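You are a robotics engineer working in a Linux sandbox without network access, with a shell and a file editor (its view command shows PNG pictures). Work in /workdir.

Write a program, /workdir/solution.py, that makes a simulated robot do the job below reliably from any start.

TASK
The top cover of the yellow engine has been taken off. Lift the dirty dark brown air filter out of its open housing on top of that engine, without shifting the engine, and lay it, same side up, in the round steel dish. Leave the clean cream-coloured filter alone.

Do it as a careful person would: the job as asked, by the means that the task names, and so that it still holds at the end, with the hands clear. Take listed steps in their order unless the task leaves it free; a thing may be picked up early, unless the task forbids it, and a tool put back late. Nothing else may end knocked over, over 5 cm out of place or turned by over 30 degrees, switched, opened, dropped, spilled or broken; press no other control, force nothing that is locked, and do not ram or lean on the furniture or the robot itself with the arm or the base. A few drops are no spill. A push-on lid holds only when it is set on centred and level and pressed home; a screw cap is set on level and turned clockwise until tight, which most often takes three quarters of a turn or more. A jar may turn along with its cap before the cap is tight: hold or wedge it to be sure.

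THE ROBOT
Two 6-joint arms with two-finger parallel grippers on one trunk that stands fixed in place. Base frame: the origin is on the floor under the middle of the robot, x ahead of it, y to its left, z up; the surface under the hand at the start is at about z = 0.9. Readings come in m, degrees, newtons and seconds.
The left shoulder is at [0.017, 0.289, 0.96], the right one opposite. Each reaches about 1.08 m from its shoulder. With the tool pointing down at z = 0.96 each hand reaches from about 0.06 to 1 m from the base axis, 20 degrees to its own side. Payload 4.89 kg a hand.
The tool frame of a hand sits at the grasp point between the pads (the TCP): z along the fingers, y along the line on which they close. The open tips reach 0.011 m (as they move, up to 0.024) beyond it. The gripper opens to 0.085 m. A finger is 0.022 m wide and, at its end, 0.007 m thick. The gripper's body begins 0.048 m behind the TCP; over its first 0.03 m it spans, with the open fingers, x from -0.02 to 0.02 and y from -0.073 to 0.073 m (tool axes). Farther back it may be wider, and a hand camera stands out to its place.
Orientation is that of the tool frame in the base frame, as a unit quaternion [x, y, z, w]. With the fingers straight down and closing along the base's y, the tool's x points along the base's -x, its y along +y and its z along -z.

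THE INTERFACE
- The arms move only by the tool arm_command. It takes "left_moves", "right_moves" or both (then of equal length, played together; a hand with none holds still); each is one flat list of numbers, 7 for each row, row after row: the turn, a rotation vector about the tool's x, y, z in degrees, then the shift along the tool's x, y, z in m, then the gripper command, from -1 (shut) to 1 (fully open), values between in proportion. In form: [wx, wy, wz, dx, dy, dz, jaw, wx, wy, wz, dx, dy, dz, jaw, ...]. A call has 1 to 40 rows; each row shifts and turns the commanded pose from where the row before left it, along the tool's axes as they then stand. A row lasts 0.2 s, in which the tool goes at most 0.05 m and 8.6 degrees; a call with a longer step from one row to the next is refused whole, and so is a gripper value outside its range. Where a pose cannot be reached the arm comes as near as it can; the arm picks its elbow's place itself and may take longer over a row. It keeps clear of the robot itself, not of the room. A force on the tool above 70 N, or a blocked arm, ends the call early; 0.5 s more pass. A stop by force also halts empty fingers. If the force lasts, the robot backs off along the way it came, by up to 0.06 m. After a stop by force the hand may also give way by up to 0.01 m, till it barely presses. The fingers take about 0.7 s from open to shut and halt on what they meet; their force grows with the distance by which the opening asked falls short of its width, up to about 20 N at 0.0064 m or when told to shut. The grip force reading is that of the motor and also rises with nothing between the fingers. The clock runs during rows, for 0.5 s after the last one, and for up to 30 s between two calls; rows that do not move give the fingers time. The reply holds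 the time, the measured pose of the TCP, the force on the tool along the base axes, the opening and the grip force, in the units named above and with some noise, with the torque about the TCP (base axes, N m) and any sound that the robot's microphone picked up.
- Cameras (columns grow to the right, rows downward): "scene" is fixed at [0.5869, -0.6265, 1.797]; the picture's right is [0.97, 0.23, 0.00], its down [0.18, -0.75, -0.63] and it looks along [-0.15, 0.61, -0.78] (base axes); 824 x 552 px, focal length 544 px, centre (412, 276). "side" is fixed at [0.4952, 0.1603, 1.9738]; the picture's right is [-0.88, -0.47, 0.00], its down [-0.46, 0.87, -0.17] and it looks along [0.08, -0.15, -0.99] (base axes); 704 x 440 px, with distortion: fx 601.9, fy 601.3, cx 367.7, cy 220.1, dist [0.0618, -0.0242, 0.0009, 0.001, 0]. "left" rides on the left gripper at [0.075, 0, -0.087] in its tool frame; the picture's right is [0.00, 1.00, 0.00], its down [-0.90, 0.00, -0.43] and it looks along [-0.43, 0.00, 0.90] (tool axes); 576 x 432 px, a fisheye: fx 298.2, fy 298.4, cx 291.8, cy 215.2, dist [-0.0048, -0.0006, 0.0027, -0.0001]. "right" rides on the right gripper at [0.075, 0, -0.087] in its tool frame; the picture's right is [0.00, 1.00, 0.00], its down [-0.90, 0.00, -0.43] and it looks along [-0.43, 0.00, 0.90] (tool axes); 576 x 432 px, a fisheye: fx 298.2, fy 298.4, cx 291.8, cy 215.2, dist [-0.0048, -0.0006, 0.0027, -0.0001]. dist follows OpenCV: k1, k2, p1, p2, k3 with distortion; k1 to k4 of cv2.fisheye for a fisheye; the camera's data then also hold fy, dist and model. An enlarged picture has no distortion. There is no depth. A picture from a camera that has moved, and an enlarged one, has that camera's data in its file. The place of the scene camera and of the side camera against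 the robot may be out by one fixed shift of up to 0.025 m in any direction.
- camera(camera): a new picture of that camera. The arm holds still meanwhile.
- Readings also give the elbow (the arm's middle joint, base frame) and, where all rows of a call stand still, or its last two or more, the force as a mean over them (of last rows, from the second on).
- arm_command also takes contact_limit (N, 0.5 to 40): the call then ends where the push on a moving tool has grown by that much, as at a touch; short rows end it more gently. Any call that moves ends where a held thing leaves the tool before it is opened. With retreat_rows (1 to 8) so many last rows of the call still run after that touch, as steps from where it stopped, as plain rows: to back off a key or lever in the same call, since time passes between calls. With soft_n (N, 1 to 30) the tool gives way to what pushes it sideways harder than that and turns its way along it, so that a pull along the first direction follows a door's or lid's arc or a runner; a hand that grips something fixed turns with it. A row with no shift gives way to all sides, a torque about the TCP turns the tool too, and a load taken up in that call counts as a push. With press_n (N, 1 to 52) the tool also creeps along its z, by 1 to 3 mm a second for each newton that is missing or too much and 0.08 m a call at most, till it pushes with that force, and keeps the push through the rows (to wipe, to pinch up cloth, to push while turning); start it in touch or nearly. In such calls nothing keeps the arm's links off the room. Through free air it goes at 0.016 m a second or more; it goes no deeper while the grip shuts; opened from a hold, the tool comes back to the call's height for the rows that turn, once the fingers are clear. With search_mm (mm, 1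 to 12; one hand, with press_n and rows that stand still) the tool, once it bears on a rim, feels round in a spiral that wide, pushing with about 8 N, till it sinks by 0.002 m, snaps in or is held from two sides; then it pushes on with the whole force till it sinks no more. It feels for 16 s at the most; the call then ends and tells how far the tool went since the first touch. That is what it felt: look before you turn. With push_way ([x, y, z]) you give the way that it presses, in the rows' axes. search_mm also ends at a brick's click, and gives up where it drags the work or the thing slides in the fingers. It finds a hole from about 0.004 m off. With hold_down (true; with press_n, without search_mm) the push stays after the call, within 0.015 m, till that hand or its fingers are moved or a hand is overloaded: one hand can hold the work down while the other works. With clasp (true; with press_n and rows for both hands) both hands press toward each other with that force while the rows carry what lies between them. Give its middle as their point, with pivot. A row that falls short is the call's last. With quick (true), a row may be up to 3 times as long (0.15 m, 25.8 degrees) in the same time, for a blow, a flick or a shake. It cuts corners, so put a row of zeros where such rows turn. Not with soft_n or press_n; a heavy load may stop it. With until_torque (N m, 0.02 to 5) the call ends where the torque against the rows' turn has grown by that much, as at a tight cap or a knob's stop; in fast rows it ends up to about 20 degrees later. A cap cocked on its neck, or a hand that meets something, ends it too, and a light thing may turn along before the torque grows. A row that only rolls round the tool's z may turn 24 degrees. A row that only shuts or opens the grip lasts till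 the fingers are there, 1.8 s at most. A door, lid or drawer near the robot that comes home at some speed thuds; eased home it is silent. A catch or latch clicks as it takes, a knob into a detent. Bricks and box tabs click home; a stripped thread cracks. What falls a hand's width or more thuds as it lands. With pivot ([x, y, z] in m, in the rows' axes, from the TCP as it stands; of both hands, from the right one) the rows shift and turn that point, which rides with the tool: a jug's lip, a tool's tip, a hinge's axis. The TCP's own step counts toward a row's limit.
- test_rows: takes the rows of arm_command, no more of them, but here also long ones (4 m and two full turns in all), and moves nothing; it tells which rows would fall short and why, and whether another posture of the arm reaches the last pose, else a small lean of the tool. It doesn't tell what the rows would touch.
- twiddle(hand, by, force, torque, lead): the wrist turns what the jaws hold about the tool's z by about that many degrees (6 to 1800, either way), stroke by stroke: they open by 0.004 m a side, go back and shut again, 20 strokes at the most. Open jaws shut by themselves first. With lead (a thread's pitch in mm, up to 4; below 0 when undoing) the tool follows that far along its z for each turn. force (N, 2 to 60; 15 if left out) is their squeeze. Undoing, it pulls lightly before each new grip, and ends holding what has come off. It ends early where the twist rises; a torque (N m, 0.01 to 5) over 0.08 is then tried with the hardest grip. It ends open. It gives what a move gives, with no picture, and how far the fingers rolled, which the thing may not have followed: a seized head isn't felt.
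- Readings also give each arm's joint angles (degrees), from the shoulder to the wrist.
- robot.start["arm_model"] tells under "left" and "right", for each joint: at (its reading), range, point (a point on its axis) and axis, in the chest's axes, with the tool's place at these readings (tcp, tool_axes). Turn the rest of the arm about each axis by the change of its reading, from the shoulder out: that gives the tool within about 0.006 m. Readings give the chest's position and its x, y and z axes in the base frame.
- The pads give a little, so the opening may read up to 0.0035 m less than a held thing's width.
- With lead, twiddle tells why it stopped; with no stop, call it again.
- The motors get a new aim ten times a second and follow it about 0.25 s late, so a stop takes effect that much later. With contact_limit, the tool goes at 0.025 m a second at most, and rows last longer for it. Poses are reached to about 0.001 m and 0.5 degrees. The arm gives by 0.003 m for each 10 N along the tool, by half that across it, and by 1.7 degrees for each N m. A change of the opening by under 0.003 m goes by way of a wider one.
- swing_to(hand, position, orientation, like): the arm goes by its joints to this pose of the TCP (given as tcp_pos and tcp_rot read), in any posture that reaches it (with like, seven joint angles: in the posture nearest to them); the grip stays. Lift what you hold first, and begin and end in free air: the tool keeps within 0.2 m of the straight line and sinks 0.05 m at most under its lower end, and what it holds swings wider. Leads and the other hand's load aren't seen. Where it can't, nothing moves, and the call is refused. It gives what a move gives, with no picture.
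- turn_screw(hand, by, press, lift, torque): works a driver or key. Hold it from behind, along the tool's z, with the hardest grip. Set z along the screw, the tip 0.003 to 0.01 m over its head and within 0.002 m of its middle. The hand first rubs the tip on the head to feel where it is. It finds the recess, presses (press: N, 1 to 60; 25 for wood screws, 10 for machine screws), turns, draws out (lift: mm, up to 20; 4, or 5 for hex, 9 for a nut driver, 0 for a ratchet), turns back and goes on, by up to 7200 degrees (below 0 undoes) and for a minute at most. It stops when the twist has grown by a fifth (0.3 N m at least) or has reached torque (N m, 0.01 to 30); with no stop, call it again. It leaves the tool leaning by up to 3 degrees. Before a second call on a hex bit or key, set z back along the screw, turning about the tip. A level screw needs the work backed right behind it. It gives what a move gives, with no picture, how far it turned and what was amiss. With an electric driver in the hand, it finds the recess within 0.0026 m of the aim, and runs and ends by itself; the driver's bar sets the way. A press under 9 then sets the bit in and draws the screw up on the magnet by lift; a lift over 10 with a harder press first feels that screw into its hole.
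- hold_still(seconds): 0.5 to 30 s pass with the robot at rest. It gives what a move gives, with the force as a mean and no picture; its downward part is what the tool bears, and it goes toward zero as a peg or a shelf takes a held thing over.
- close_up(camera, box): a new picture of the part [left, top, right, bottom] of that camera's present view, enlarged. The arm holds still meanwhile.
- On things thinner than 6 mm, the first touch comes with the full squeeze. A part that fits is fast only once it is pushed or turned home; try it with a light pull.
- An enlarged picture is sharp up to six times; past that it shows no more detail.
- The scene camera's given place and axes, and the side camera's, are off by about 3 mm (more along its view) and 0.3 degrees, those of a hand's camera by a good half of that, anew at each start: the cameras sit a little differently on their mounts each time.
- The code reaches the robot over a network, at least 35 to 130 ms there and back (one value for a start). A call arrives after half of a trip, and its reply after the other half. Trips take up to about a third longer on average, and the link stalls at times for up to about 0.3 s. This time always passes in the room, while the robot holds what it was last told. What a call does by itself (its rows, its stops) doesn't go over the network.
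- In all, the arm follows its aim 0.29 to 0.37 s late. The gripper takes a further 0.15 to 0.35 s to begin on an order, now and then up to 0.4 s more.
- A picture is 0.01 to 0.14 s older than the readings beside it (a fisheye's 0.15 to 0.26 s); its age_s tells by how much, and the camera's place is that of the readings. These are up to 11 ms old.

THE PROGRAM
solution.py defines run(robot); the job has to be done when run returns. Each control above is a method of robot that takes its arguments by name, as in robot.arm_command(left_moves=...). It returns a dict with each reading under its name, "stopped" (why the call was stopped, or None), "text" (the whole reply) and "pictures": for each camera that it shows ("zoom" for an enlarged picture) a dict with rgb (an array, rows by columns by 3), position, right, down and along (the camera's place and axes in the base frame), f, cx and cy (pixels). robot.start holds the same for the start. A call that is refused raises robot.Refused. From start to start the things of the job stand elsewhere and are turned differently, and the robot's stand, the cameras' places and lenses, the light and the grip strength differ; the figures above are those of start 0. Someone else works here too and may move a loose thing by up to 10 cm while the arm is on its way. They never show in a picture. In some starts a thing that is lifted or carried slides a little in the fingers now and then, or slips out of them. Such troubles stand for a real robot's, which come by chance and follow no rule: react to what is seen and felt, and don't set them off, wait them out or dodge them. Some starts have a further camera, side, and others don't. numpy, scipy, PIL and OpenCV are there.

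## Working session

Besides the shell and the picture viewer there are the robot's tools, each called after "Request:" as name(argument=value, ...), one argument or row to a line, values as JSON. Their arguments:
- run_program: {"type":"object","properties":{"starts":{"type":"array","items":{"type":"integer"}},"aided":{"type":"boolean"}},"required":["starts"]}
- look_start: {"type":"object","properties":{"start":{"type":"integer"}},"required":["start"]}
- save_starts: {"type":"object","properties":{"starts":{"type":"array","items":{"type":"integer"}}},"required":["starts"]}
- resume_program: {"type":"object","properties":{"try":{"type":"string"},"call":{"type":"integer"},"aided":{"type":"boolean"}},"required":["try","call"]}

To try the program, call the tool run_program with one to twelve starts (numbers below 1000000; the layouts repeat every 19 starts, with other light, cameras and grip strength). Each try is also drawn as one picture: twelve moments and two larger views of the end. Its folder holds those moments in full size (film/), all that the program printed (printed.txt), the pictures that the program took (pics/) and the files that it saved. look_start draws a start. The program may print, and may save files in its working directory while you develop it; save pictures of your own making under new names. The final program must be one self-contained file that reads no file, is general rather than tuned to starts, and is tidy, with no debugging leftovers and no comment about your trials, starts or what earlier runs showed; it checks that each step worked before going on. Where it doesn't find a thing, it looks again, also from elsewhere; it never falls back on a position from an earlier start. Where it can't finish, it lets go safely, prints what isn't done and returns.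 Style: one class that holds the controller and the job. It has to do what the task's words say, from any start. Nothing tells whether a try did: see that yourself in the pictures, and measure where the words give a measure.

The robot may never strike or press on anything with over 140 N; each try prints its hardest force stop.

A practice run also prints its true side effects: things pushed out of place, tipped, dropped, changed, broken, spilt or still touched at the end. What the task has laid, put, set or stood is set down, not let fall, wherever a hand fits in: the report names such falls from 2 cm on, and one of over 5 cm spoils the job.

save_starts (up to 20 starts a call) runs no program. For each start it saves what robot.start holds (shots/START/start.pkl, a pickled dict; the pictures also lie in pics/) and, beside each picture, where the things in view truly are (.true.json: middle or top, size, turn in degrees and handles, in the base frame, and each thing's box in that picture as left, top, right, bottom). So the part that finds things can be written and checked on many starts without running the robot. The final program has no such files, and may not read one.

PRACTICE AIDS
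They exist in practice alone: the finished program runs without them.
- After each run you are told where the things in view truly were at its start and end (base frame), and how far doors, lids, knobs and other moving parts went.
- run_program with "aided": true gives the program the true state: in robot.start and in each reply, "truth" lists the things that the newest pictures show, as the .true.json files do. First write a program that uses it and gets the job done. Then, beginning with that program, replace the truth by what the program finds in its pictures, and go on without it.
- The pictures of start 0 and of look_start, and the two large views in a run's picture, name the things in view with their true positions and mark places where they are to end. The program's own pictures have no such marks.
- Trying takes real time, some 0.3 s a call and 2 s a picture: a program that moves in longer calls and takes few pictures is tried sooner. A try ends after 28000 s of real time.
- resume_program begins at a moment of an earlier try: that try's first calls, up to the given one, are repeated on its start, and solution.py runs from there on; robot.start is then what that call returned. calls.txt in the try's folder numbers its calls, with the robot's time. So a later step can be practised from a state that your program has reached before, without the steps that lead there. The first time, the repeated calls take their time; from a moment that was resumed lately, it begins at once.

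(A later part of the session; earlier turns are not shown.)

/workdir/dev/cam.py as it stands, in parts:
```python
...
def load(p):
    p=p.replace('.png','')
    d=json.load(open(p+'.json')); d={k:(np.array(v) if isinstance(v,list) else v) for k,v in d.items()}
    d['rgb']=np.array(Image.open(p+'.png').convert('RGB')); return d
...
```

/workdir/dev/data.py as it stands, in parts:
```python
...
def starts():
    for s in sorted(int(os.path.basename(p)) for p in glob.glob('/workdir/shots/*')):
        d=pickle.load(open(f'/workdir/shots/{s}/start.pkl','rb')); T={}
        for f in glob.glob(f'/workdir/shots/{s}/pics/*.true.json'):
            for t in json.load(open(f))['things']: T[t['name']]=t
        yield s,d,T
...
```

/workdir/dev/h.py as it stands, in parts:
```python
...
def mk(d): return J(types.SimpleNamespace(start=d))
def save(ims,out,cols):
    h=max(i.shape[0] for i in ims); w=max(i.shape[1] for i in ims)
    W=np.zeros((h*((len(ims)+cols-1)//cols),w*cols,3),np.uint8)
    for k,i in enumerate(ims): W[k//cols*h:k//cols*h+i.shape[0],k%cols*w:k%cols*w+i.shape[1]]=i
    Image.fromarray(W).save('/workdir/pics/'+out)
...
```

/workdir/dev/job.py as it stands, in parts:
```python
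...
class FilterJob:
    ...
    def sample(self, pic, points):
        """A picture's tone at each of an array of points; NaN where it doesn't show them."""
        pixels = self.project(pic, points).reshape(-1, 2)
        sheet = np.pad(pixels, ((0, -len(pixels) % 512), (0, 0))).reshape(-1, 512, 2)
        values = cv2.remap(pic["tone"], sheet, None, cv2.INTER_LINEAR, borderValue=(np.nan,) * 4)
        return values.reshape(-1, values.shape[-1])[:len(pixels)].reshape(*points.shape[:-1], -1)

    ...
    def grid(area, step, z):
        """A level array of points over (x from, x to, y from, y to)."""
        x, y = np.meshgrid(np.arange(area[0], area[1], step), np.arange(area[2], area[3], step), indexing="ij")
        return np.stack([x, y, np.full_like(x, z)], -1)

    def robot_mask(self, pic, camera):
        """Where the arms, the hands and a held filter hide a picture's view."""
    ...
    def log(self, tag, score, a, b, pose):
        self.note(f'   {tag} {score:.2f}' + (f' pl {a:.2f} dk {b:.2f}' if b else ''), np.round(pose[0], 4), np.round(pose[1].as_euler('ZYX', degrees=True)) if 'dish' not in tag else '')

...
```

```bash
cd /workdir/dev; cat parts/h_plan.py parts/i_move.py
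```

```text
    # ------------------------------------------------------------------ planning

    def effort(self, hand, pose):
        """Cost of an awkward yaw and of a change of hands."""
        return 4 * abs(self.attitude(hand, pose)[2]) + 15 * (hand != (self.hand or "left"))

    def reachable(self, hand, pose):
        """Whether an arm gets to a pose and to the one above it, clear of the things and of its joints' ends."""
        return all(self.arm_room(hand, self.raised(pose, height), 12) > 0 for height in (0, self.HOVER))

    def viewpoint(self, point, earlier):
        """A hand and a pose for it that show all round a point, from another side than the earlier pictures do."""
        sides = [(pic["position"] - point) / np.linalg.norm(pic["position"] - point) for pic in earlier]
        patch = point + self.box((-0.025, -0.025, 0.01), (0.025, 0.025, 0.01), 0.0125)
        options = []
        for hand, distance, lean, yaw in itertools.product([self.hand] if self.held else self.opening,
                                                           (0.19, 0.26, 0.34), (0, 12, 24), range(0, 360, 40)):
            turn = Rot.from_euler("ZY", (yaw, -lean), degrees=True) * self.DOWN
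            side = -turn.apply(self.CLEAR_VIEW)
            eye = point + distance * side
            pose = (eye - turn.apply(self.CAMERA), turn)
            apart = min([35] + [np.degrees(np.arccos(min(side @ other, 1))) for other in sides])
            swing = (turn * self.pose(hand)[1].inv()).magnitude()
            cost = 80 * distance + 0.2 * lean + 2 * swing + 2 * self.effort(hand, pose) - 1.5 * apart
            options.append((cost - 150 * self.in_sight(patch, eye).mean(), hand, pose))
        for _, hand, pose in sorted(options, key=lambda option: option[0]):
            if self.hand_room(pose, [self.OPEN], 0.01) > 0.035 and self.arm_room(hand, pose, 12) > 0.01:
                return hand, pose
        raise RuntimeError(f"no hand can look at {np.round(point, 2)}")

    def way_in(self, centred, axis, top):
        """How the hand gets round the filter from above, or None: its opening and the poses to go through.

        Where the filter lies against a wall, one finger comes down over the wall and pushes it away by its top.
        """
        place, turn = centred
        closing, frame = turn.as_matrix()[:, 1], 2 * self.FILTER_CORNERS[:, axis].max()
        openings = (min(self.OPEN, frame + 0.024), frame + 0.01)
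        choices = itertools.product((0.006, 0.002), openings, (0, 0.005, -0.005, 0.011, -0.011, 0.017, -0.017, 0.022, -0.022))
        for margin, opening, shift in sorted(choices, key=lambda c: abs(c[2]) - 2 * c[0] - c[1]):
            final = (place + shift * closing, turn)
            widths = np.linspace(opening, self.FILTER_WIDTHS[axis], 4)
            if self.among(final, self.blocked, 0.004) or self.hand_room(final, widths, margin) < 0.002:
                continue
            play = (opening - frame) / 2 - 0.002
            if abs(shift) <= play:
                return opening, [final]
            entry = (place + np.sign(shift) * min(play, 0.003) * closing, turn)
            lift = max(0, 0.001 - self.hand_room(entry, [opening], 0.002))
            if place[2] + lift + self.lowest_tip(turn, opening) < top - 0.002:
                return opening, [self.raised(entry, lift), self.raised(final, lift), final]
        return None

    def lowest_tip(self, turn, width):
        """Height of the lowest corner of the pads against the TCP."""
        return turn.apply(np.concatenate(self.hand_parts(round(width, 3))[0]))[:, 2].min()

    def grasps(self, pose, rest):
        """Grasps, the easiest first, with which the filter can be turned so that it comes to lie in a given way."""
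        place, turn = pose
        top = place[2] + turn.apply(self.FILTER_CORNERS)[:, 2].max()
        options = []
        for axis, sign, lean in itertools.product(range(3), (1, -1), self.LEANS):
            closing = sign * turn.as_matrix()[:, axis]
            if abs(closing[2]) > 0.6:
                continue
            down = (closing * closing[2] - self.UP) / np.sqrt(1 - closing[2] ** 2)
            along = Rot.from_rotvec(closing * np.radians(lean)).apply(down)
            hand_turn = Rot.from_matrix(np.column_stack([np.cross(closing, along), closing, along]))
            # What the hand's lean can't make up is left to the filter, which rocks flat once it is let go.
            last_turn = rest * turn.inv() * hand_turn
            last_lean = 180 - self.tilt(last_turn)
            slack = np.clip(last_lean - 39, 0, 22 if self.tilt(rest) < 1 else 0)
            if last_lean - slack > 55:
                continue
            hinge = np.cross(last_turn.apply(self.UP), -self.UP)
            lying = Rot.from_rotvec(hinge / (np.linalg.norm(hinge) + 1e-9) * np.radians(slack)) * rest
            for hand, (depth, shallow) in itertools.product(self.opening, ((0.003, 0), (-0.003, 8), (-0.008, 20))):
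                centred = (place + (depth - self.tip(self.FILTER_WIDTHS[axis])) * along, hand_turn)
                cost = (lean ** 2 + last_lean ** 2) / 60 + 15 * axis + shallow + self.effort(hand, centred)
                options.append((cost, hand, centred, axis, down, lying))
        for _, hand, centred, axis, down, lying in sorted(options, key=lambda option: option[0]):
            if centred[0][2] + self.lowest_tip(centred[1], self.FILTER_WIDTHS[axis]) > top - 0.0065:
                continue
            way = self.way_in(centred, axis, top)
            if way and self.reachable(hand, way[1][-1]):
                inside = (centred[1].inv().apply(place - centred[0]), centred[1].inv() * turn)
                yield SimpleNamespace(
                    hand=hand, opening=way[0], poses=way[1], down=down, width=self.FILTER_WIDTHS[axis], inside=inside,
                    rest=rest, lying=lying, load=inside[0] + inside[1].apply(self.box(*self.FILTER_BOX, 0.012)))

    def set_downs(self, grasp, spots):
        """Hand poses, the easiest first, that lay a grasped filter on one of the spots, each with the filter's pose."""
        options = []
        for (order, spot), yaw in itertools.product(enumerate(spots), range(0, 360, 20)):
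            floor, spin = np.append(spot[:2], self.read(self.floor, spot)), Rot.from_euler("z", yaw, degrees=True)
            place, turn = self.resting(floor, spin * grasp.lying)
            hand_turn = turn * grasp.inside[1].inv()
            pose = (place - hand_turn.apply(grasp.inside[0]), hand_turn)
            options.append((3 * order + self.effort(grasp.hand, pose), pose, self.resting(floor, spin * grasp.rest)))
        for _, pose, result in sorted(options, key=lambda option: option[0]):
            if (self.hand_room(pose, (grasp.width, grasp.width + self.RELEASE), 0.006) > 0.001
                    and self.reachable(grasp.hand, pose)):
                yield pose, result

    def plan(self, pose, goals):
        """The next grasp and set-down on a way to the first of the goals, or None.

        A goal is a way of lying and the spots for it. A later one is only taken as a step toward an earlier one.
        """
        for rank, (rest, spots) in enumerate(goals):
            if self.tilt(rest) > self.tilt(pose[1]) + 45:
                continue
            dead_ends = []
            for grasp in itertools.islice(self.grasps(pose, rest), 12):
                for target, result in self.set_downs(grasp, spots):
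                    key = np.concatenate([result[0], result[1].as_matrix()[:, 0]]).round(2).tolist()
                    if key in dead_ends or len(dead_ends) > 12:
                        continue
                    if rank == 0 or self.plan(result, goals[:rank]):
                        return grasp, target, rank == 0
                    dead_ends.append(key)
        return None

    # ------------------------------------------------------------------ moving

    def follow(self, hand, poses, step=0.045, **options):
        """Take the tool through poses in rows of at most a length; gives why it was stopped, or None."""
        rows, (place, turn) = [], self.pose(hand)
        for next_place, next_turn in poses:
            spin = (turn.inv() * next_turn).as_rotvec()
            count = int(max(np.linalg.norm(next_place - place) / step, np.degrees(np.linalg.norm(spin)) / 8)) + 1
            for index in range(count):
                shift = (turn * Rot.from_rotvec(spin * index / count)).inv().apply((next_place - place) / count)
                rows.append([*np.degrees(spin / count), *shift, 2 * self.opening[hand] / self.OPEN - 1])
            place, turn = next_place, next_turn
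        for first in range(0, len(rows), 40):
            moves = {hand + "_moves": np.ravel(rows[first:first + 40]).tolist()}
            self.state = self.robot.arm_command(**moves, **options)
            self.trace(hand)
            if self.held and hand == self.hand:
                self.check_hold()
            if self.state["stopped"]:
                return self.state["stopped"]
        return None

    def check_hold(self):
        """Note where the filter has been carried, and raise if it has left the fingers."""
        self.trail = [self.trail[0], self.pose(self.hand)[0]]
        if self.width(self.hand) < 0.6 * self.held.width or "left the tool" in (self.state["stopped"] or ""):
            self.held, self.fallen = None, True
            raise RuntimeError("the filter slipped out of the fingers")

    def grip(self, opening):
        self.opening[self.hand] = opening
        self.state = self.robot.arm_command(**{self.hand + "_moves": [0] * 6 + [2 * opening / self.OPEN - 1]})

    def route(self, hand, goal):
        """Poses that lead to a goal over the things on the bench; the filter is carried low and sloped in."""
        start, base = self.pose(hand), self.base(hand)
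        first, last = self.attitude(hand, start), self.attitude(hand, goal)
        count = int(max(np.linalg.norm((goal[0] - start[0])[:2]) / 0.028, np.linalg.norm(last - first) / 0.09)) + 2
        places = np.linspace(start[0], goal[0], count)
        radii = np.linalg.norm((places - base)[:, :2], axis=1, keepdims=True)
        places[:, :2] = base[:2] + (places - base)[:, :2] * np.maximum(1, min(0.36, *radii[[0, -1], 0]) / radii)
        turns = [self.turn_for(hand, place, way) for place, way in zip(places, np.linspace(first, last, count))]
        carrying = self.held and hand == self.hand
        if carrying:
            left = np.linalg.norm((places - goal[0])[1:-1, :2], axis=1)
            places[1:-1, 2] = goal[0][2] + np.minimum(0.45 * left, 0.04)
        for place, turn in zip(places, turns):
            room = self.hand_room((place, turn), [self.width(hand)], 0.01)
            if carrying:
                room = min(room, self.clearance(place + turn.apply(self.held.load), 0.01))
            place[2] += max(0, 0.018 - room)
            room = self.arm_room(hand, (place, turn), 0)
            if np.isfinite(room):
                place[2] += max(0, 0.005 - room)
        apart = np.abs(np.subtract.outer(np.arange(count), np.arange(count)))
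        places[:, 2] = (places[:, 2] - 0.033 * np.maximum(apart - 1, 0) - 0.005 * (apart > 0)).max(1)
        poses = list(zip(places, turns))
        return poses[int(places[0, 2] < start[0][2] + 0.002):] + [goal] * int(places[-1, 2] > goal[0][2] + 1e-6)

    def travel(self, hand, goal):
        """Go to a pose in free air, and check that the hand got there."""
        stopped = self.follow(hand, self.route(hand, goal))
        place, turn = self.pose(hand)
        if stopped or np.linalg.norm(place - goal[0]) > 0.008 or (turn * goal[1].inv()).magnitude() > 0.08:
            self.unreached.append(goal)
            raise RuntimeError(f"the {hand} hand didn't get to {np.round(goal[0], 2)}: {stopped or 'it fell short'}")

    def feel(self, pose):
        """Go slowly toward a pose until the hand meets something twice at one place.

        Gives how far short of the pose that was, or None if nothing was met.
        """
        short = np.inf
        for _ in range(6):
            if not self.follow(self.hand, [pose], 0.005, contact_limit=4):
                return None
            before, short = short, np.linalg.norm(self.pose(self.hand)[0] - pose[0])
            if before - short < 0.0015:
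                break
        return short

    def use(self, hand):
        """Make a hand the working one, and park the other."""
        if hand != self.hand:
            self.travel(self.other(hand), self.parking(self.other(hand)))
            self.hand = hand

    def faces(self, point):
        """Whether the working hand's camera has a good view of a point as it stands."""
        place, turn = self.pose(self.hand)
        sight = turn.inv().apply(point - place) - self.CAMERA
        return np.linalg.norm(np.cross(sight, self.CLEAR_VIEW)) < 0.04 and 0.17 < sight @ self.CLEAR_VIEW < 0.36

    def look_at(self, point, earlier=()):
        """Take a picture of a point with a hand's camera, from another side than the earlier ones."""
        if earlier or self.hand is None or not self.faces(point):
            hand, pose = self.viewpoint(point, earlier)
            self.use(hand)
            self.travel(hand, pose)
        return self.picture(self.hand)
```

```bash
cd /workdir/dev; cat parts/j_job.py parts/z_log.py; cat t16.py h.py; cat lg.sh mkh.sh
```

```text
    # ------------------------------------------------------------------ the job

    def on_floor(self, point):
        return np.append(point[:2], self.read(self.floor, point))

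    def search_points(self, z):
        """Points over the bench for a hand's camera to look at when the other pictures don't show a thing."""
        return [np.array([x, y, z]) for x, y in ((0.55, 0.0), (0.68, 0.2), (0.5, -0.25), (0.7, -0.15))]

    def find_housing(self, pics):
        """Find the housing roughly in the pictures, else in new ones, and measure it from above."""
        for point in self.search_points(self.BENCH + self.TRAY_TOP) + [None]:
            near = self.spot_housing(pics)
            earlier = []
            while near is not None and len(earlier) < 2:
                earlier.append(self.look_at(near, earlier))
                pose, score = self.fit_housing(earlier[-1:], near)
                self.log('housing', score, 0, 0, pose)
                if score > self.HOUSING_SURE:
                    self.housing, self.trail = pose, [near]
                    return self.survey()
            if point is not None:
                pics = [self.look_at(point), self.picture("scene")]
        raise RuntimeError("the engine's open housing wasn't found")

    def find_dish(self, pics):
        """Find the dish in the pictures, else in new ones."""
        for point in [self.dish] * (self.dish is not None) + self.search_points(self.BENCH) + [None]:
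            for pic in pics:
                middle, score = self.fit_dish(pic, self.AREA)
                self.log('dish', score, 0, 0, (middle, self.DOWN))
                if score > self.DISH_SURE:
                    self.dish = middle
                    return self.survey()
            if point is not None:
                pics = [self.look_at(point), self.picture("scene")]
        raise RuntimeError("the steel dish wasn't found")

    def dish_shift(self, pic):
        """Measure the dish again; gives how far it is from where it was thought to be."""
        before = self.dish
        middle, score = self.fit_dish(pic, (before[0] - 0.13, before[0] + 0.13, before[1] - 0.13, before[1] + 0.13))
        self.log('dish again', score, 0, 0, (middle, self.DOWN))
        if score > self.DISH_SURE * (0.6 if np.linalg.norm(middle - before) < 0.01 else 1):
            self.dish = middle
            self.survey()
        else:
            self.find_dish([])
        return np.linalg.norm(self.dish - before)

    def study(self, near):
        """Pose of the filter at a dark patch, or None if that is something else."""
        pic = self.look_at(near)
        if np.linalg.norm((near - self.dish)[:2]) < 0.13:
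            self.dish_shift(pic)
        near = next((patch for patch in self.dark_patches([pic]) if np.linalg.norm(patch - near) < 0.05), near)
        views = [self.close_up(near + 0.01 * self.UP)]
        pose = None if self.fallen else self.fit_flat(views[0], near)
        while pose is None and len(views) < 3:
            self.look_at(near, views)
            views.append(self.close_up(near + 0.01 * self.UP))
        return pose or self.fit_any(views, near)

    def find_filter(self):
        """Look for the dirty filter along the way that it was last carried, then all over the bench."""
        first, last = self.trail[0], self.trail[-1]
        way = np.linspace(last, first, int(np.linalg.norm((last - first)[:2]) / 0.14) + 1)
        for aims in (way, [self.housing[0], self.dish, (self.housing[0] + self.dish) / 2]):
            pics = [self.look_at(self.on_floor(aim)) for aim in aims]
            if len(pics) > 1:
                pics.append(self.picture("scene"))
            for near in self.dark_patches(pics):
                pose = self.study(near)
                if pose:
                    self.trail = [pose[0]]
                    return pose
        raise RuntimeError("the dirty filter wasn't found")

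    def lies_flat(self, pose):
        return self.tilt(pose[1]) < 8 and abs(pose[0][2] - 0.01 - self.read(self.floor, pose[0])) < 0.005

    def pick(self, grasp, pose):
        """Take hold of the filter and lift it."""
        self.use(grasp.hand)
        self.opening[self.hand] = grasp.opening
        place, turn = grasp.poses[0]
        self.travel(self.hand, (place - self.HOVER * grasp.down, turn))
        if not self.fallen and self.tilt(turn) > 155:
            now = self.fit_flat(self.close_up(pose[0]), pose[0])
            if (now is None or np.linalg.norm(now[0] - pose[0]) > 0.005
                    or abs(now[1].apply([1, 0, 0]) @ pose[1].apply([0, 1, 0])) > 0.12):
                raise RuntimeError("the filter isn't where it was")
        for stage in grasp.poses:
            short = self.feel(stage)
            if short is not None and short > 0.0035:
                self.blocked.append(grasp.poses[-1])
                raise RuntimeError("the fingers met something on their way round the filter")
            if short is not None:
                self.follow(self.hand, [self.raised(self.pose(self.hand), 0.0012)])
        for opening in (grasp.width - 0.01, 0):
            self.grip(opening)
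            if not grasp.width - 0.006 < self.width(self.hand) < grasp.width + 0.009:
                self.fallen = True
                self.grip(grasp.opening)
                raise RuntimeError("the fingers didn't shut on the filter's sides")
        self.held, self.laid = grasp, False
        if self.follow(self.hand, [self.raised(self.pose(self.hand), 0.03)], 0.005, contact_limit=12):
            raise RuntimeError("the filter caught on something")

    def lay(self, target):
        """Lower the held filter from above a hand pose until it bears; gives whether that is at the right height."""
        short = self.feel(self.raised(target, -0.012))
        return short is not None and short < 0.028

    def release(self):
        """Open the fingers a little, rise clear, and open them fully."""
        self.held = None
        self.grip(min(self.OPEN, max(self.opening[self.hand], self.width(self.hand) + self.RELEASE)))
        self.follow(self.hand, [self.raised(self.pose(self.hand), self.HOVER)], 0.015)
        self.opening[self.hand] = self.OPEN

    def put(self, target, into_dish):
        """Carry the filter to a hand pose and set it down; over the dish, aim anew while that stands elsewhere."""
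        for _ in range(5):
            self.travel(self.hand, self.raised(target, self.HOVER))
            if not into_dish or self.dish_shift(self.picture(self.hand)) < 0.005:
                if self.lay(target) or not into_dish or self.dish_shift(self.picture(self.hand)) < 0.008:
                    self.trail = [self.pose(self.hand)[0] + target[1].apply(self.held.inside[0])]
                    self.laid, self.fallen = into_dish, not into_dish
                    return self.release()
                self.follow(self.hand, [self.raised(self.pose(self.hand), self.HOVER)])
            target, _ = next(self.set_downs(self.held, [self.dish]), (None, None))
            if target is None:
                break
        raise RuntimeError("the filter couldn't be set down in the dish")

    def let_go(self):
        """Leave the hand empty and free, setting a held filter back where it was taken from."""
        try:
            if self.held:
                back = self.held.poses[-1]
                self.travel(self.hand, self.raised(back, 0.03))
                self.lay(back)
        except (RuntimeError, self.robot.Refused) as trouble:
            print("While setting the filter back:", trouble)
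            if self.held:
                self.feel(self.raised(self.pose(self.hand), self.BENCH - self.pose(self.hand)[0][2]))
        if self.held:
            self.trail, self.fallen = [self.pose(self.hand)[0]], True
            self.release()
        elif self.hand:
            self.follow(self.hand, [self.raised(self.pose(self.hand), 0.02)])
            self.opening[self.hand] = self.OPEN

    def step(self, pics):
        """Look, and move the filter once if that is still needed; gives whether the job is done."""
        if self.dish is None:
            self.find_dish([pics[camera] for camera in ("right", "left", "scene")])
        if self.housing is None:
            self.find_housing(list(pics.values()))
        pose = self.find_filter()
        if self.laid and self.lies_flat(pose) and np.linalg.norm((pose[0] - self.dish)[:2]) < 0.03:
            return True
        spots = self.bare_spots()
        plan = self.plan(pose, [(self.RESTS[0], [self.dish])] + [(rest, spots) for rest in self.RESTS])
        if plan is None:
            self.blocked, self.unreached = [], []
            self.clear_around(pose)
            raise RuntimeError("no clear way to take hold of the filter was found")
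        grasp, target, into_dish = plan
        self.logplan(grasp, target, into_dish)
        self.pick(grasp, pose)
        self.put(target, into_dish)
        return False

    def run(self):
        pics = {camera: self.develop(pic, camera) for camera, pic in self.robot.start["pictures"].items()}
        for camera, pic in pics.items():
            self.carve(pic, 0.003 if camera in self.opening else 0.018)
        self.wood = pics["left"]["wood"]
        self.survey()
        done, trouble = False, "it didn't come to lie flat there"
        for _ in range(self.ATTEMPTS):
            try:
                done = self.step(pics)
            except (RuntimeError, self.robot.Refused) as error:
                trouble = error
                print("Looking again:", trouble)
                self.note("AGAIN", trouble)
                self.let_go()
            if done:
                break
        if self.hand:
            place, turn = self.pose(self.hand)
            self.follow(self.hand, [self.raised((place, turn), np.clip(self.BENCH + 0.22 - place[2], 0, 0.1))])
        print("Done: the dirty filter lies in the dish, pleats up." if done else
              f"Not done: the dirty filter isn't seen to lie pleats up in the dish ({trouble}).")


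    def note(self, *a):
        with open('log.txt', 'a') as f: print(self.state.get('clock'), *a, file=f)

    def log(self, tag, score, a, b, pose):
        self.note(f'   {tag} {score:.2f}' + (f' pl {a:.2f} dk {b:.2f}' if b else ''), np.round(pose[0], 4), np.round(pose[1].as_euler('ZYX', degrees=True)) if 'dish' not in tag else '')

    def logplan(self, g, target, into):
        self.note('   plan', g.hand, 'w', g.width, 'open', round(g.opening, 3), 'n', len(g.poses), g.poses[-1][0].round(4), np.degrees(self.attitude(g.hand, g.poses[-1])).round(), '->', target[0].round(3), np.degrees(self.attitude(g.hand, target)).round(), 'dish' if into else f'rest {self.tilt(g.rest):.0f}')

    def trace(self, hand):
        s = self.state
        if s['stopped']: self.note('   stop', s['stopped'][:50], s[hand + '_tcp_pos'], s[hand + '_force'], s[hand + '_gripper_width'])


def run(robot):
    FilterJob(robot).run()
from h import *
d=pickle.load(open('/workdir/shots/3/start.pkl','rb')); j=mk(d); j.robot_mask=lambda p,c: np.zeros(p['rgb'].shape[:2],bool)
import cv2
ims=[]
for f in sorted(glob.glob('/workdir/runs/013_start41/pics/00*.png'))[:6]:
    if 'zoom' in f: continue
    p=load(f); P=j.develop(p,'x'); light, red, green = np.moveaxis(P["tone"] - P["wood"], -1, 0)
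    wood = (np.abs(light) < 0.55) & (red > -0.09) & (red < 0.2) & (np.abs(green) < 0.17) & (green - red < 0.1)
    print(f[-14:],P['wood']); im=p['rgb'].copy(); im2=im.copy(); im2[wood]=(im2[wood]*0.5+[0,0,127]).astype(np.uint8)
    ims.append(cv2.resize(np.hstack([im,im2]),(700,260)))
save(ims,'m5.png',2)
import sys,time,types; sys.path.insert(0,'/workdir/dev')
from data import *
from job import FilterJob as J, Rot
def mk(d): return J(types.SimpleNamespace(start=d))
def save(ims,out,cols):
    h=max(i.shape[0] for i in ims); w=max(i.shape[1] for i in ims)
    W=np.zeros((h*((len(ims)+cols-1)//cols),w*cols,3),np.uint8)
    for k,i in enumerate(ims): W[k//cols*h:k//cols*h+i.shape[0],k%cols*w:k%cols*w+i.shape[1]]=i
    Image.fromarray(W).save('/workdir/pics/'+out)
def state_for(j,pic,width,hand='left'):
    "fake readings for a stored hand-camera picture"
    A=np.array([pic['right'],pic['down'],pic['along']]); T=np.array([[0,1,0],[-.9027,0,-.4304],[-.4304,0,.9027]])
    R=Rot.from_matrix(A.T@T); p=pic['position']-R.apply([.075,0,-.087])
    j.state=dict(j.state); j.state.update({hand+'_tcp_pos':p,hand+'_tcp_rot':R.as_quat(),hand+'_gripper_width':width,'right_tcp_pos':[0.2,-0.7,1.28],'right_joint angles':[-45,-12,0,80,68,90,21]})
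# usage: lg.sh run [starts]
r=$1; shift; cd /workdir/runs
for d in $( [ $# -gt 0 ] && for s in "$@"; do echo ${r}_start$s; done || ls -d ${r}_start* ); do echo "== $d"; grep -v "dish again\|housing\| dish 0\|stopped in row 2 " $d/log.txt | awk '/DROP|AGAIN/{p=1} p' | sed 's/stopped in row//; s/(left hand)//; s/the force on the t[ol]*//; s/  */ /g; s/the filter slipped out of the fingers/slip/' | cut -c1-140; done
cd /workdir/dev; sh build.sh; (cat job.py; sed "s/%SALT%/$1/; s/%LOW%/$2/; s/%HIGH%/$3/" harness.py) > ../solution.py
```

Request:
save_starts(
  starts=[1000,1001,1002,1003,1004,1005,1006,1007,1008,1009,1010,1011,1012,1013,1014,1015,1016,1017,1018,1019],
)

```text
shots/1000: start.pkl, pics/000_scene.true.json, pics/000_right.true.json, pics/000_left.true.json, pics/000_side.true.json
shots/1001: start.pkl, pics/000_scene.true.json, pics/000_right.true.json, pics/000_left.true.json, pics/000_side.true.json
shots/1002: start.pkl, pics/000_scene.true.json, pics/000_right.true.json, pics/000_left.true.json, pics/000_side.true.json
shots/1003: start.pkl, pics/000_scene.true.json, pics/000_right.true.json, pics/000_left.true.json, pics/000_side.true.json
shots/1004: start.pkl, pics/000_scene.true.json, pics/000_right.true.json, pics/000_left.true.json, pics/000_side.true.json
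shots/1005: start.pkl, pics/000_scene.true.json, pics/000_right.true.json, pics/000_left.true.json, pics/000_side.true.json
shots/1006: start.pkl, pics/000_scene.true.json, pics/000_right.true.json, pics/000_left.true.json, pics/000_side.true.json
shots/1007: start.pkl, pics/000_scene.true.json, pics/000_right.true.json, pics/000_left.true.json, pics/000_side.true.json
shots/1008: start.pkl, pics/000_scene.true.json, pics/000_right.true.json, pics/000_left.true.json, pics/000_side.true.json
shots/1009: start.pkl, pics/000_scene.true.json, pics/000_right.true.json, pics/000_left.true.json, pics/000_side.true.json
shots/1010: start.pkl, pics/000_scene.true.json, pics/000_right.true.json, pics/000_left.true.json, pics/000_side.true.json
shots/1011: start.pkl, pics/000_scene.true.json, pics/000_right.true.json, pics/000_left.true.json, pics/000_side.true.json
shots/1012: start.pkl, pics/000_scene.true.json, pics/000_right.true.json, pics/000_left.true.json, pics/000_side.true.json
shots/1013: start.pkl, pics/000_scene.true.json, pics/000_right.true.json, pics/000_left.true.json, pics/000_side.true.json
shots/1014: start.pkl, pics/000_scene.true.json, pics/000_right.true.json, pics/000_left.true.json, pics/000_side.true.json
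shots/1015: start.pkl, pics/000_scene.true.json, pics/000_right.true.json, pics/000_left.true.json, pics/000_side.true.json
shots/1016: start.pkl, pics/000_scene.true.json, pics/000_right.true.json, pics/000_left.true.json, pics/000_side.true.json
shots/1017: start.pkl, pics/000_scene.true.json, pics/000_right.true.json, pics/000_left.true.json, pics/000_side.true.json
shots/1018: start.pkl, pics/000_scene.true.json, pics/000_right.true.json, pics/000_left.true.json, pics/000_side.true.json
shots/1019: start.pkl, pics/000_scene.true.json, pics/000_right.true.json, pics/000_left.true.json, pics/000_side.true.json
```

```bash
cd /workdir/dev; cat data.py; cat cam.py | head -40; ls ../shots; ls ../runs | wc -l; ls *.py
```

```text
import sys,pickle,glob,json,os; sys.path.insert(0,'/workdir/dev')
from cam import *
def starts():
    for s in sorted(int(os.path.basename(p)) for p in glob.glob('/workdir/shots/*')):
        d=pickle.load(open(f'/workdir/shots/{s}/start.pkl','rb')); T={}
        for f in glob.glob(f'/workdir/shots/{s}/pics/*.true.json'):
            for t in json.load(open(f))['things']: T[t['name']]=t
        yield s,d,T
def run3(s):
    P=f'/workdir/runs/003_start{s}/'; log=json.load(open(P+'log.json'))
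    fs=[f for f in sorted(glob.glob(P+'pics/*.png')) if '/000_' not in f]
    for f,(tag,tr) in zip(fs,log): yield f,load(f),{t['name']:t for t in tr}
def run4(s): return pickle.load(open(f'/workdir/runs/004_start{s}/data.pkl','rb'))
import numpy as np, json, cv2
from PIL import Image
def load(p):
    p=p.replace('.png','')
    d=json.load(open(p+'.json')); d={k:(np.array(v) if isinstance(v,list) else v) for k,v in d.items()}
    d['rgb']=np.array(Image.open(p+'.png').convert('RGB')); return d
def project(c,P):
    q=(np.asarray(P,float)-c['position'])@np.array([c['right'],c['down'],c['along']]).T
    x,y,z=q[...,0],q[...,1],q[...,2]
    if c.get('model')=='fisheye':
        r=np.hypot(x,y)+1e-12; t=np.arctan2(r,z); k=c['dist']
        td=t*(1+k[0]*t**2+k[1]*t**4+k[2]*t**6+k[3]*t**8); a,b=x/r*td,y/r*td
    else:
        a,b=x/z,y/z
        if 'dist' in c:
            k1,k2,p1,p2,k3=c['dist']; r2=a*a+b*b; g=1+k1*r2+k2*r2**2+k3*r2**3
            a,b=a*g+2*p1*a*b+p2*(r2+2*a*a),b*g+p1*(r2+2*b*b)+2*p2*a*b
    return np.stack([c['f']*a+c['cx'],c.get('fy',c['f'])*b+c['cy']],-1)
def rect(c,x0,x1,y0,y1,z,res):
    xs=np.arange(x0,x1,res); ys=np.arange(y0,y1,res)
    X,Y=np.meshgrid(xs,ys,indexing='ij')
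    uv=project(c,np.stack([X,Y,X*0+z],-1)).astype(np.float32)
    return cv2.remap(c['rgb'],uv[...,0],uv[...,1],cv2.INTER_CUBIC)
def grid(im,x0,y0,res,step=0.01):
    im=im.copy()
    for i in range(int(np.ceil(x0/step)),int((x0+im.shape[0]*res)/step)+1):
        r=int(round((i*step-x0)/res)); cv2.line(im,(0,r),(12,r),(255,0,255),1); cv2.putText(im,f'{i*step:.2f}',(14,r+4),0,0.35,(0,0,255),1)
    for i in range(int(np.ceil(y0/step)),int((y0+im.shape[1]*res)/step)+1):
        r=int(round((i*step-y0)/res)); cv2.line(im,(r,0),(r,12),(255,0,255),1)
        if i%2==0: cv2.putText(im,f'{i*step:.2f}',(r-12,24),0,0.35,(0,0,255),1)
    return im
0
1
10
1000
1001
1002
1003
1004
1005
1006
1007
1008
1009
1010
1011
1012
1013
1014
1015
1016
1017
1018
1019
11
12
13
14
15
16
17
18
19
2
3
4
5
6
7
8
9
58
aided1.py
cam.py
data.py
drops.py
ed.py
h.py
harness.py
head.py
job.py
mont.py
solution_draft1.py
t1.py
t10.py
t11.py
t12.py
t13.py
t14.py
t15.py
t16.py
t2.py
t3.py
t4.py
t5.py
t6.py
t7.py
t8.py
t9.py
```

```bash
cd /workdir/dev; cat > t17.py <<'E'
from h import *
import cv2
rows=[]
def tone(p):
    rgb = cv2.GaussianBlur(p["rgb"].astype(np.float32), (0, 0), 0.8) + 4
    r,g,b=np.moveaxis(np.log(rgb),-1,0)
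    return dict(p,tone=np.dstack([np.log(rgb.mean(-1)),r-g,g-b]))
ims=[]
for s,d,T in starts():
    j=mk(d); out=f'{s:5d}'
    for c in ('left','right','scene','side'):
        if c not in d['pictures']: continue
        p=tone(d['pictures'][c]); p['tone'][j.robot_mask(p,c)]=np.nan
        b=j.sample(p,j.grid((0.33,0.95,-0.5,0.5),0.01,0.9)).reshape(-1,3); b=b[np.isfinite(b[:,0])]
        m=np.median(b,0); out+=f' | {c[:2]} {m[0]:.2f} {m[1]:.2f} {m[2]:.2f} n{len(b):4d}'
    print(out)
    if s>=1000: ims.append(cv2.resize(np.hstack([d['pictures'][c]['rgb'] for c in ('left','right')]),(384,144),interpolation=cv2.INTER_AREA))
save(ims,'m6.png',4)
E
python3 t17.py
```

```text
    0 | le 4.85 0.18 0.11 n4973 | ri 4.95 0.21 0.13 n4751 | sc 4.79 0.19 0.09 n5635 | si 4.80 0.16 0.09 n4792
    1 | le 4.62 0.25 0.23 n4949 | ri 4.74 0.25 0.20 n4825 | sc 4.78 0.21 0.18 n4582 | si 4.58 0.26 0.23 n4570
    2 | le 4.67 0.17 0.17 n4842 | ri 4.84 0.26 0.21 n4877 | sc 4.90 0.22 0.16 n5103 | si 4.52 0.28 0.23 n4935
    3 | le 4.88 0.25 0.18 n4685 | ri 4.96 0.23 0.16 n4657 | sc 4.94 0.15 0.11 n3105 | si 4.72 0.23 0.15 n5221
    4 | le 4.88 0.20 0.14 n4879 | ri 4.87 0.20 0.13 n4701 | sc 4.89 0.17 0.09 n3677 | si 4.83 0.18 0.11 n5312
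    5 | le 4.92 0.30 0.22 n4841 | ri 4.78 0.29 0.22 n4725 | sc 4.83 0.20 0.15 n4916 | si 4.79 0.27 0.21 n4668
    6 | le 4.96 0.23 0.18 n4785 | ri 4.93 0.27 0.24 n4624 | sc 4.94 0.09 0.11 n4062 | si 4.86 0.07 0.08 n5803
    7 | le 4.83 0.19 0.14 n4835 | ri 4.83 0.21 0.17 n4820 | sc 4.89 0.19 0.12 n4803 | si 4.69 0.23 0.15 n5369
    8 | le 4.96 0.21 0.18 n4867 | ri 4.96 0.26 0.21 n5002 | sc 4.88 0.18 0.16 n5535 | si 4.80 0.27 0.20 n4534
    9 | le 4.75 0.27 0.22 n4867 | ri 4.77 0.29 0.19 n4845 | sc 4.73 0.28 0.20 n5004 | si 4.63 0.30 0.24 n3766
   10 | le 4.91 0.23 0.18 n4986 | ri 4.72 0.23 0.19 n4640 | sc 4.81 0.18 0.16 n3878 | si 4.63 0.23 0.19 n4200
   11 | le 5.00 0.26 0.19 n4918 | ri 4.97 0.26 0.18 n4709 | sc 4.93 0.23 0.16 n4533 | si 4.91 0.18 0.13 n4327
   12 | le 4.64 0.27 0.27 n4926 | ri 4.67 0.28 0.26 n4720 | sc 4.71 0.26 0.24 n3902 | si 4.54 0.27 0.25 n4013
   13 | le 4.71 0.27 0.23 n3637 | ri 4.84 0.27 0.25 n4729 | sc 4.65 0.29 0.22 n3914 | si 4.92 0.26 0.22 n5668
   14 | le 4.88 0.24 0.21 n4877 | ri 4.91 0.24 0.18 n4841 | sc 4.88 0.21 0.14 n4867 | si 4.81 0.24 0.19 n4540
   15 | le 5.01 0.19 0.14 n5089 | ri 5.10 0.22 0.15 n4819 | sc 4.95 0.15 0.09 n4856 | si 4.98 0.18 0.11 n5214
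   16 | le 4.90 0.28 0.27 n5023 | ri 4.99 0.28 0.25 n4725 | sc 4.90 0.23 0.20 n5415 | si 4.85 0.29 0.26 n5382
   17 | le 4.81 0.30 0.23 n3329 | ri 4.89 0.34 0.24 n4738 | sc 4.74 0.23 0.19 n4675 | si 4.87 0.28 0.24 n5409
   18 | le 5.00 0.19 0.18 n4965 | ri 4.97 0.21 0.17 n4863 | sc 4.92 0.16 0.12 n5051 | si 4.73 0.21 0.16 n4958
   19 | le 4.88 0.32 0.27 n3112 | ri 5.02 0.27 0.25 n4910 | sc 4.83 0.25 0.22 n4951 | si 4.86 0.21 0.19 n5674
 1000 | le 4.93 0.21 0.20 n5068 | ri 4.93 0.21 0.18 n4639 | sc 4.61 0.19 0.16 n4198 | si 4.70 0.19 0.17 n4720
 1001 | le 4.89 0.22 0.21 n4865 | ri 5.05 0.25 0.21 n4876 | sc 4.93 0.19 0.17 n4493 | si 5.01 0.18 0.15 n5726
 1002 | le 4.97 0.20 0.13 n2981 | ri 5.07 0.18 0.08 n4789 | sc 5.09 0.18 0.09 n4712 | si 4.86 0.23 0.13 n5179
 1003 | le 4.88 0.26 0.24 n3366 | ri 4.96 0.25 0.25 n4786 | sc 4.81 0.21 0.22 n4831 | si 4.95 0.25 0.24 n5464
 1004 | le 4.69 0.20 0.15 n3420 | ri 5.11 0.17 0.12 n4871 | sc 4.97 0.14 0.11 n5294 | si 4.90 0.19 0.14 n5279
 1005 | le 4.91 0.24 0.20 n4895 | ri 4.85 0.26 0.20 n4914 | sc 4.82 0.22 0.16 n4830 | si 4.57 0.23 0.18 n3843
 1006 | le 4.99 0.23 0.19 n4874 | ri 5.03 0.25 0.19 n4864 | sc 4.98 0.22 0.18 n4353 | si 4.91 0.24 0.16 n6014
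 1007 | le 4.81 0.24 0.23 n4919 | ri 4.82 0.26 0.23 n4981 | sc 4.79 0.19 0.16 n4872 | si 4.49 0.22 0.22 n3659
 1008 | le 4.84 0.22 0.15 n4738 | ri 4.77 0.22 0.15 n4647 | sc 4.85 0.19 0.16 n3536 | si 4.73 0.18 0.11 n5299
 1009 | le 4.83 0.29 0.23 n4775 | ri 4.93 0.27 0.20 n4637 | sc 4.93 0.28 0.21 n4611 | si 4.83 0.23 0.16 n4203
 1010 | le 4.79 0.21 0.16 n4773 | ri 4.80 0.25 0.15 n4634 | sc 4.49 0.08 0.07 n4990 | si 4.81 0.18 0.12 n4102
 1011 | le 5.10 0.23 0.17 n4989 | ri 4.94 0.26 0.18 n4630 | sc 4.89 0.23 0.17 n4579 | si 4.93 0.17 0.15 n3951
 1012 | le 4.80 0.28 0.26 n4923 | ri 4.80 0.28 0.25 n4609 | sc 4.87 0.27 0.25 n4848 | si 4.79 0.23 0.21 n4143
 1013 | le 4.83 0.24 0.20 n4837 | ri 5.05 0.24 0.18 n4949 | sc 4.91 0.24 0.16 n5039 | si 4.98 0.18 0.14 n4163
 1014 | le 4.78 0.22 0.18 n4904 | ri 4.93 0.19 0.15 n4833 | sc 4.75 0.21 0.11 n4787 | si 4.77 0.22 0.14 n5800
 1015 | le 4.86 0.20 0.15 n4901 | ri 4.96 0.25 0.15 n4896 | sc 4.90 0.20 0.13 n5969 | si 4.75 0.26 0.17 n5058
 1016 | le 4.70 0.21 0.18 n4843 | ri 4.74 0.23 0.17 n4746 | sc 4.84 0.19 0.16 n4780 | si 4.71 0.21 0.17 n4570
 1017 | le 4.75 0.23 0.22 n4972 | ri 4.62 0.29 0.23 n4846 | sc 4.81 0.22 0.22 n3847 | si 4.61 0.24 0.21 n4360
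 1018 | le 5.05 0.23 0.15 n5163 | ri 5.01 0.21 0.13 n4604 | sc 5.02 0.15 0.09 n3720 | si 4.72 0.22 0.14 n4960
 1019 | le 4.85 0.23 0.23 n4937 | ri 4.77 0.14 0.16 n4608 | sc 4.75 0.22 0.19 n3906 | si 4.55 0.21 0.20 n4124
```

View /workdir/pics/m6.png

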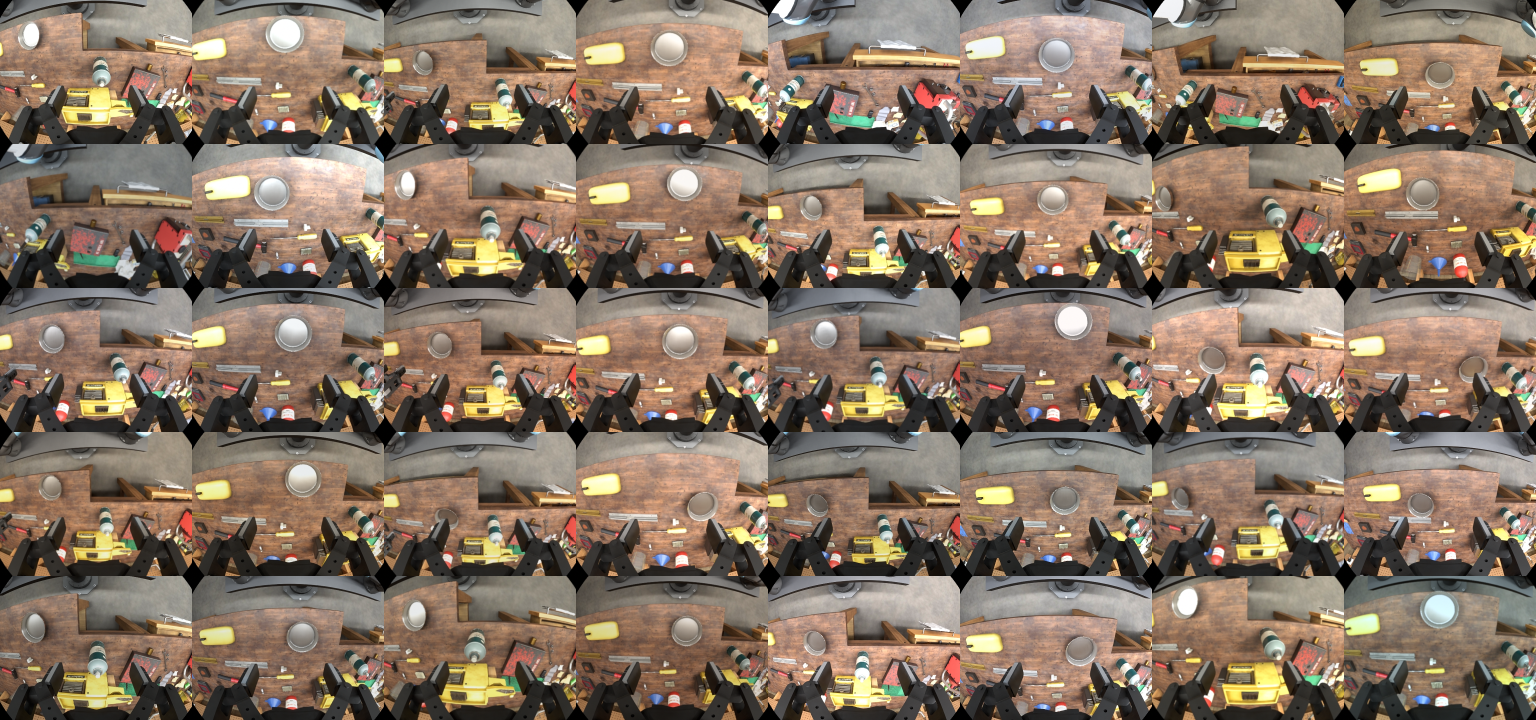

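```bash
cd /workdir/dev; ls ../runs/013_start41/pics | head -50; cat > t18.py <<'E'
from h import *
import cv2
def tone(rgb):
    rgb = cv2.GaussianBlur(rgb.astype(np.float32), (0, 0), 0.8) + 4
    r,g,b=np.moveaxis(np.log(rgb),-1,0)
    return np.dstack([np.log(rgb.mean(-1)),r-g,g-b])
ims=[]
for f in sorted(glob.glob('/workdir/runs/013_start41/pics/*.png')):
    p=load(f); t=tone(p['rgb']); print(os.path.basename(f), np.median(t.reshape(-1,3),0).round(2), np.median(t[-25:,200:380].reshape(-1,3),0).round(2))
    ims.append(cv2.resize(p['rgb'],(288,216),interpolation=cv2.INTER_AREA))
save(ims[:20],'m7.png',5)
E
python3 t18.py
```

```text
000_left.json
000_left.png
000_right.json
000_right.png
000_scene.json
000_scene.png
000_side.json
000_side.png
004_left.json
004_left.png
005_left.json
005_left.png
007_left.json
007_left.png
008_zoom.json
008_zoom.png
010_zoom.json
010_zoom.png
019_left.json
019_left.png
021_left.json
021_left.png
024_left.json
024_left.png
025_scene.json
025_scene.png
027_left.json
027_left.png
028_zoom.json
028_zoom.png
031_left.json
031_left.png
032_zoom.json
032_zoom.png
035_left.json
035_left.png
036_zoom.json
036_zoom.png
045_left.json
045_left.png
051_left.json
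051_left.png
054_left.json
054_left.png
055_zoom.json
055_zoom.png
057_left.json
057_left.png
058_zoom.json
058_zoom.png
000_left.png [4.67 0.15 0.15] [3.4  0.05 0.08]
000_right.png [4.8  0.6  0.44] [3.56 0.54 0.42]
000_scene.png [4.69 0.18 0.19] [5.43 0.   0.4 ]
000_side.png [4.69 0.18 0.2 ] [5.51 0.04 0.03]
004_left.png [4.63 0.21 0.23] [3.59 0.1  0.14]
005_left.png [4.63 0.21 0.23] [3.58 0.1  0.15]
007_left.png [4.55 0.22 0.24] [3.48 0.1  0.15]
008_zoom.png [4.74 0.21 0.36] [4.32 0.34 0.26]
010_zoom.png [4.63 0.21 0.43] [4.38 0.35 0.28]
019_left.png [4.48 0.09 0.1 ] [3.58 0.06 0.06]
021_left.png [4.39 0.24 0.19] [3.41 0.1  0.1 ]
024_left.png [4.59 0.22 0.25] [3.66 0.12 0.18]
025_scene.png [4.56 0.09 0.12] [5.28 0.13 0.62]
027_left.png [4.47 0.19 0.15] [3.01 0.18 0.25]
028_zoom.png [4.23 0.21 0.15] [4.29 0.29 0.22]
031_left.png [4.48 0.23 0.19] [2.74 0.19 0.21]
032_zoom.png [4.5  0.24 0.17] [4.47 0.28 0.21]
035_left.png [4.39 0.22 0.19] [2.83 0.22 0.24]
036_zoom.png [4.12 0.26 0.19] [4.44 0.31 0.22]
045_left.png [4.45 0.14 0.13] [3.44 0.07 0.07]
051_left.png [4.4  0.12 0.12] [3.3  0.08 0.08]
054_left.png [4.54 0.06 0.09] [3.45 0.14 0.14]
055_zoom.png [4.44 0.05 0.07] [4.31 0.01 0.  ]
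057_left.png [4.43 0.13 0.13] [3.11 0.21 0.23]
058_zoom.png [4.31 0.05 0.07] [ 4.15  0.   -0.02]
061_left.png [4.48 0.06 0.09] [3.06 0.28 0.4 ]
062_zoom.png [4.45 0.01 0.01] [4.19 0.01 0.  ]
065_left.png [4.45 0.15 0.14] [3.44 0.06 0.07]
066_zoom.png [4.28 0.09 0.11] [4.17 0.32 0.27]
```

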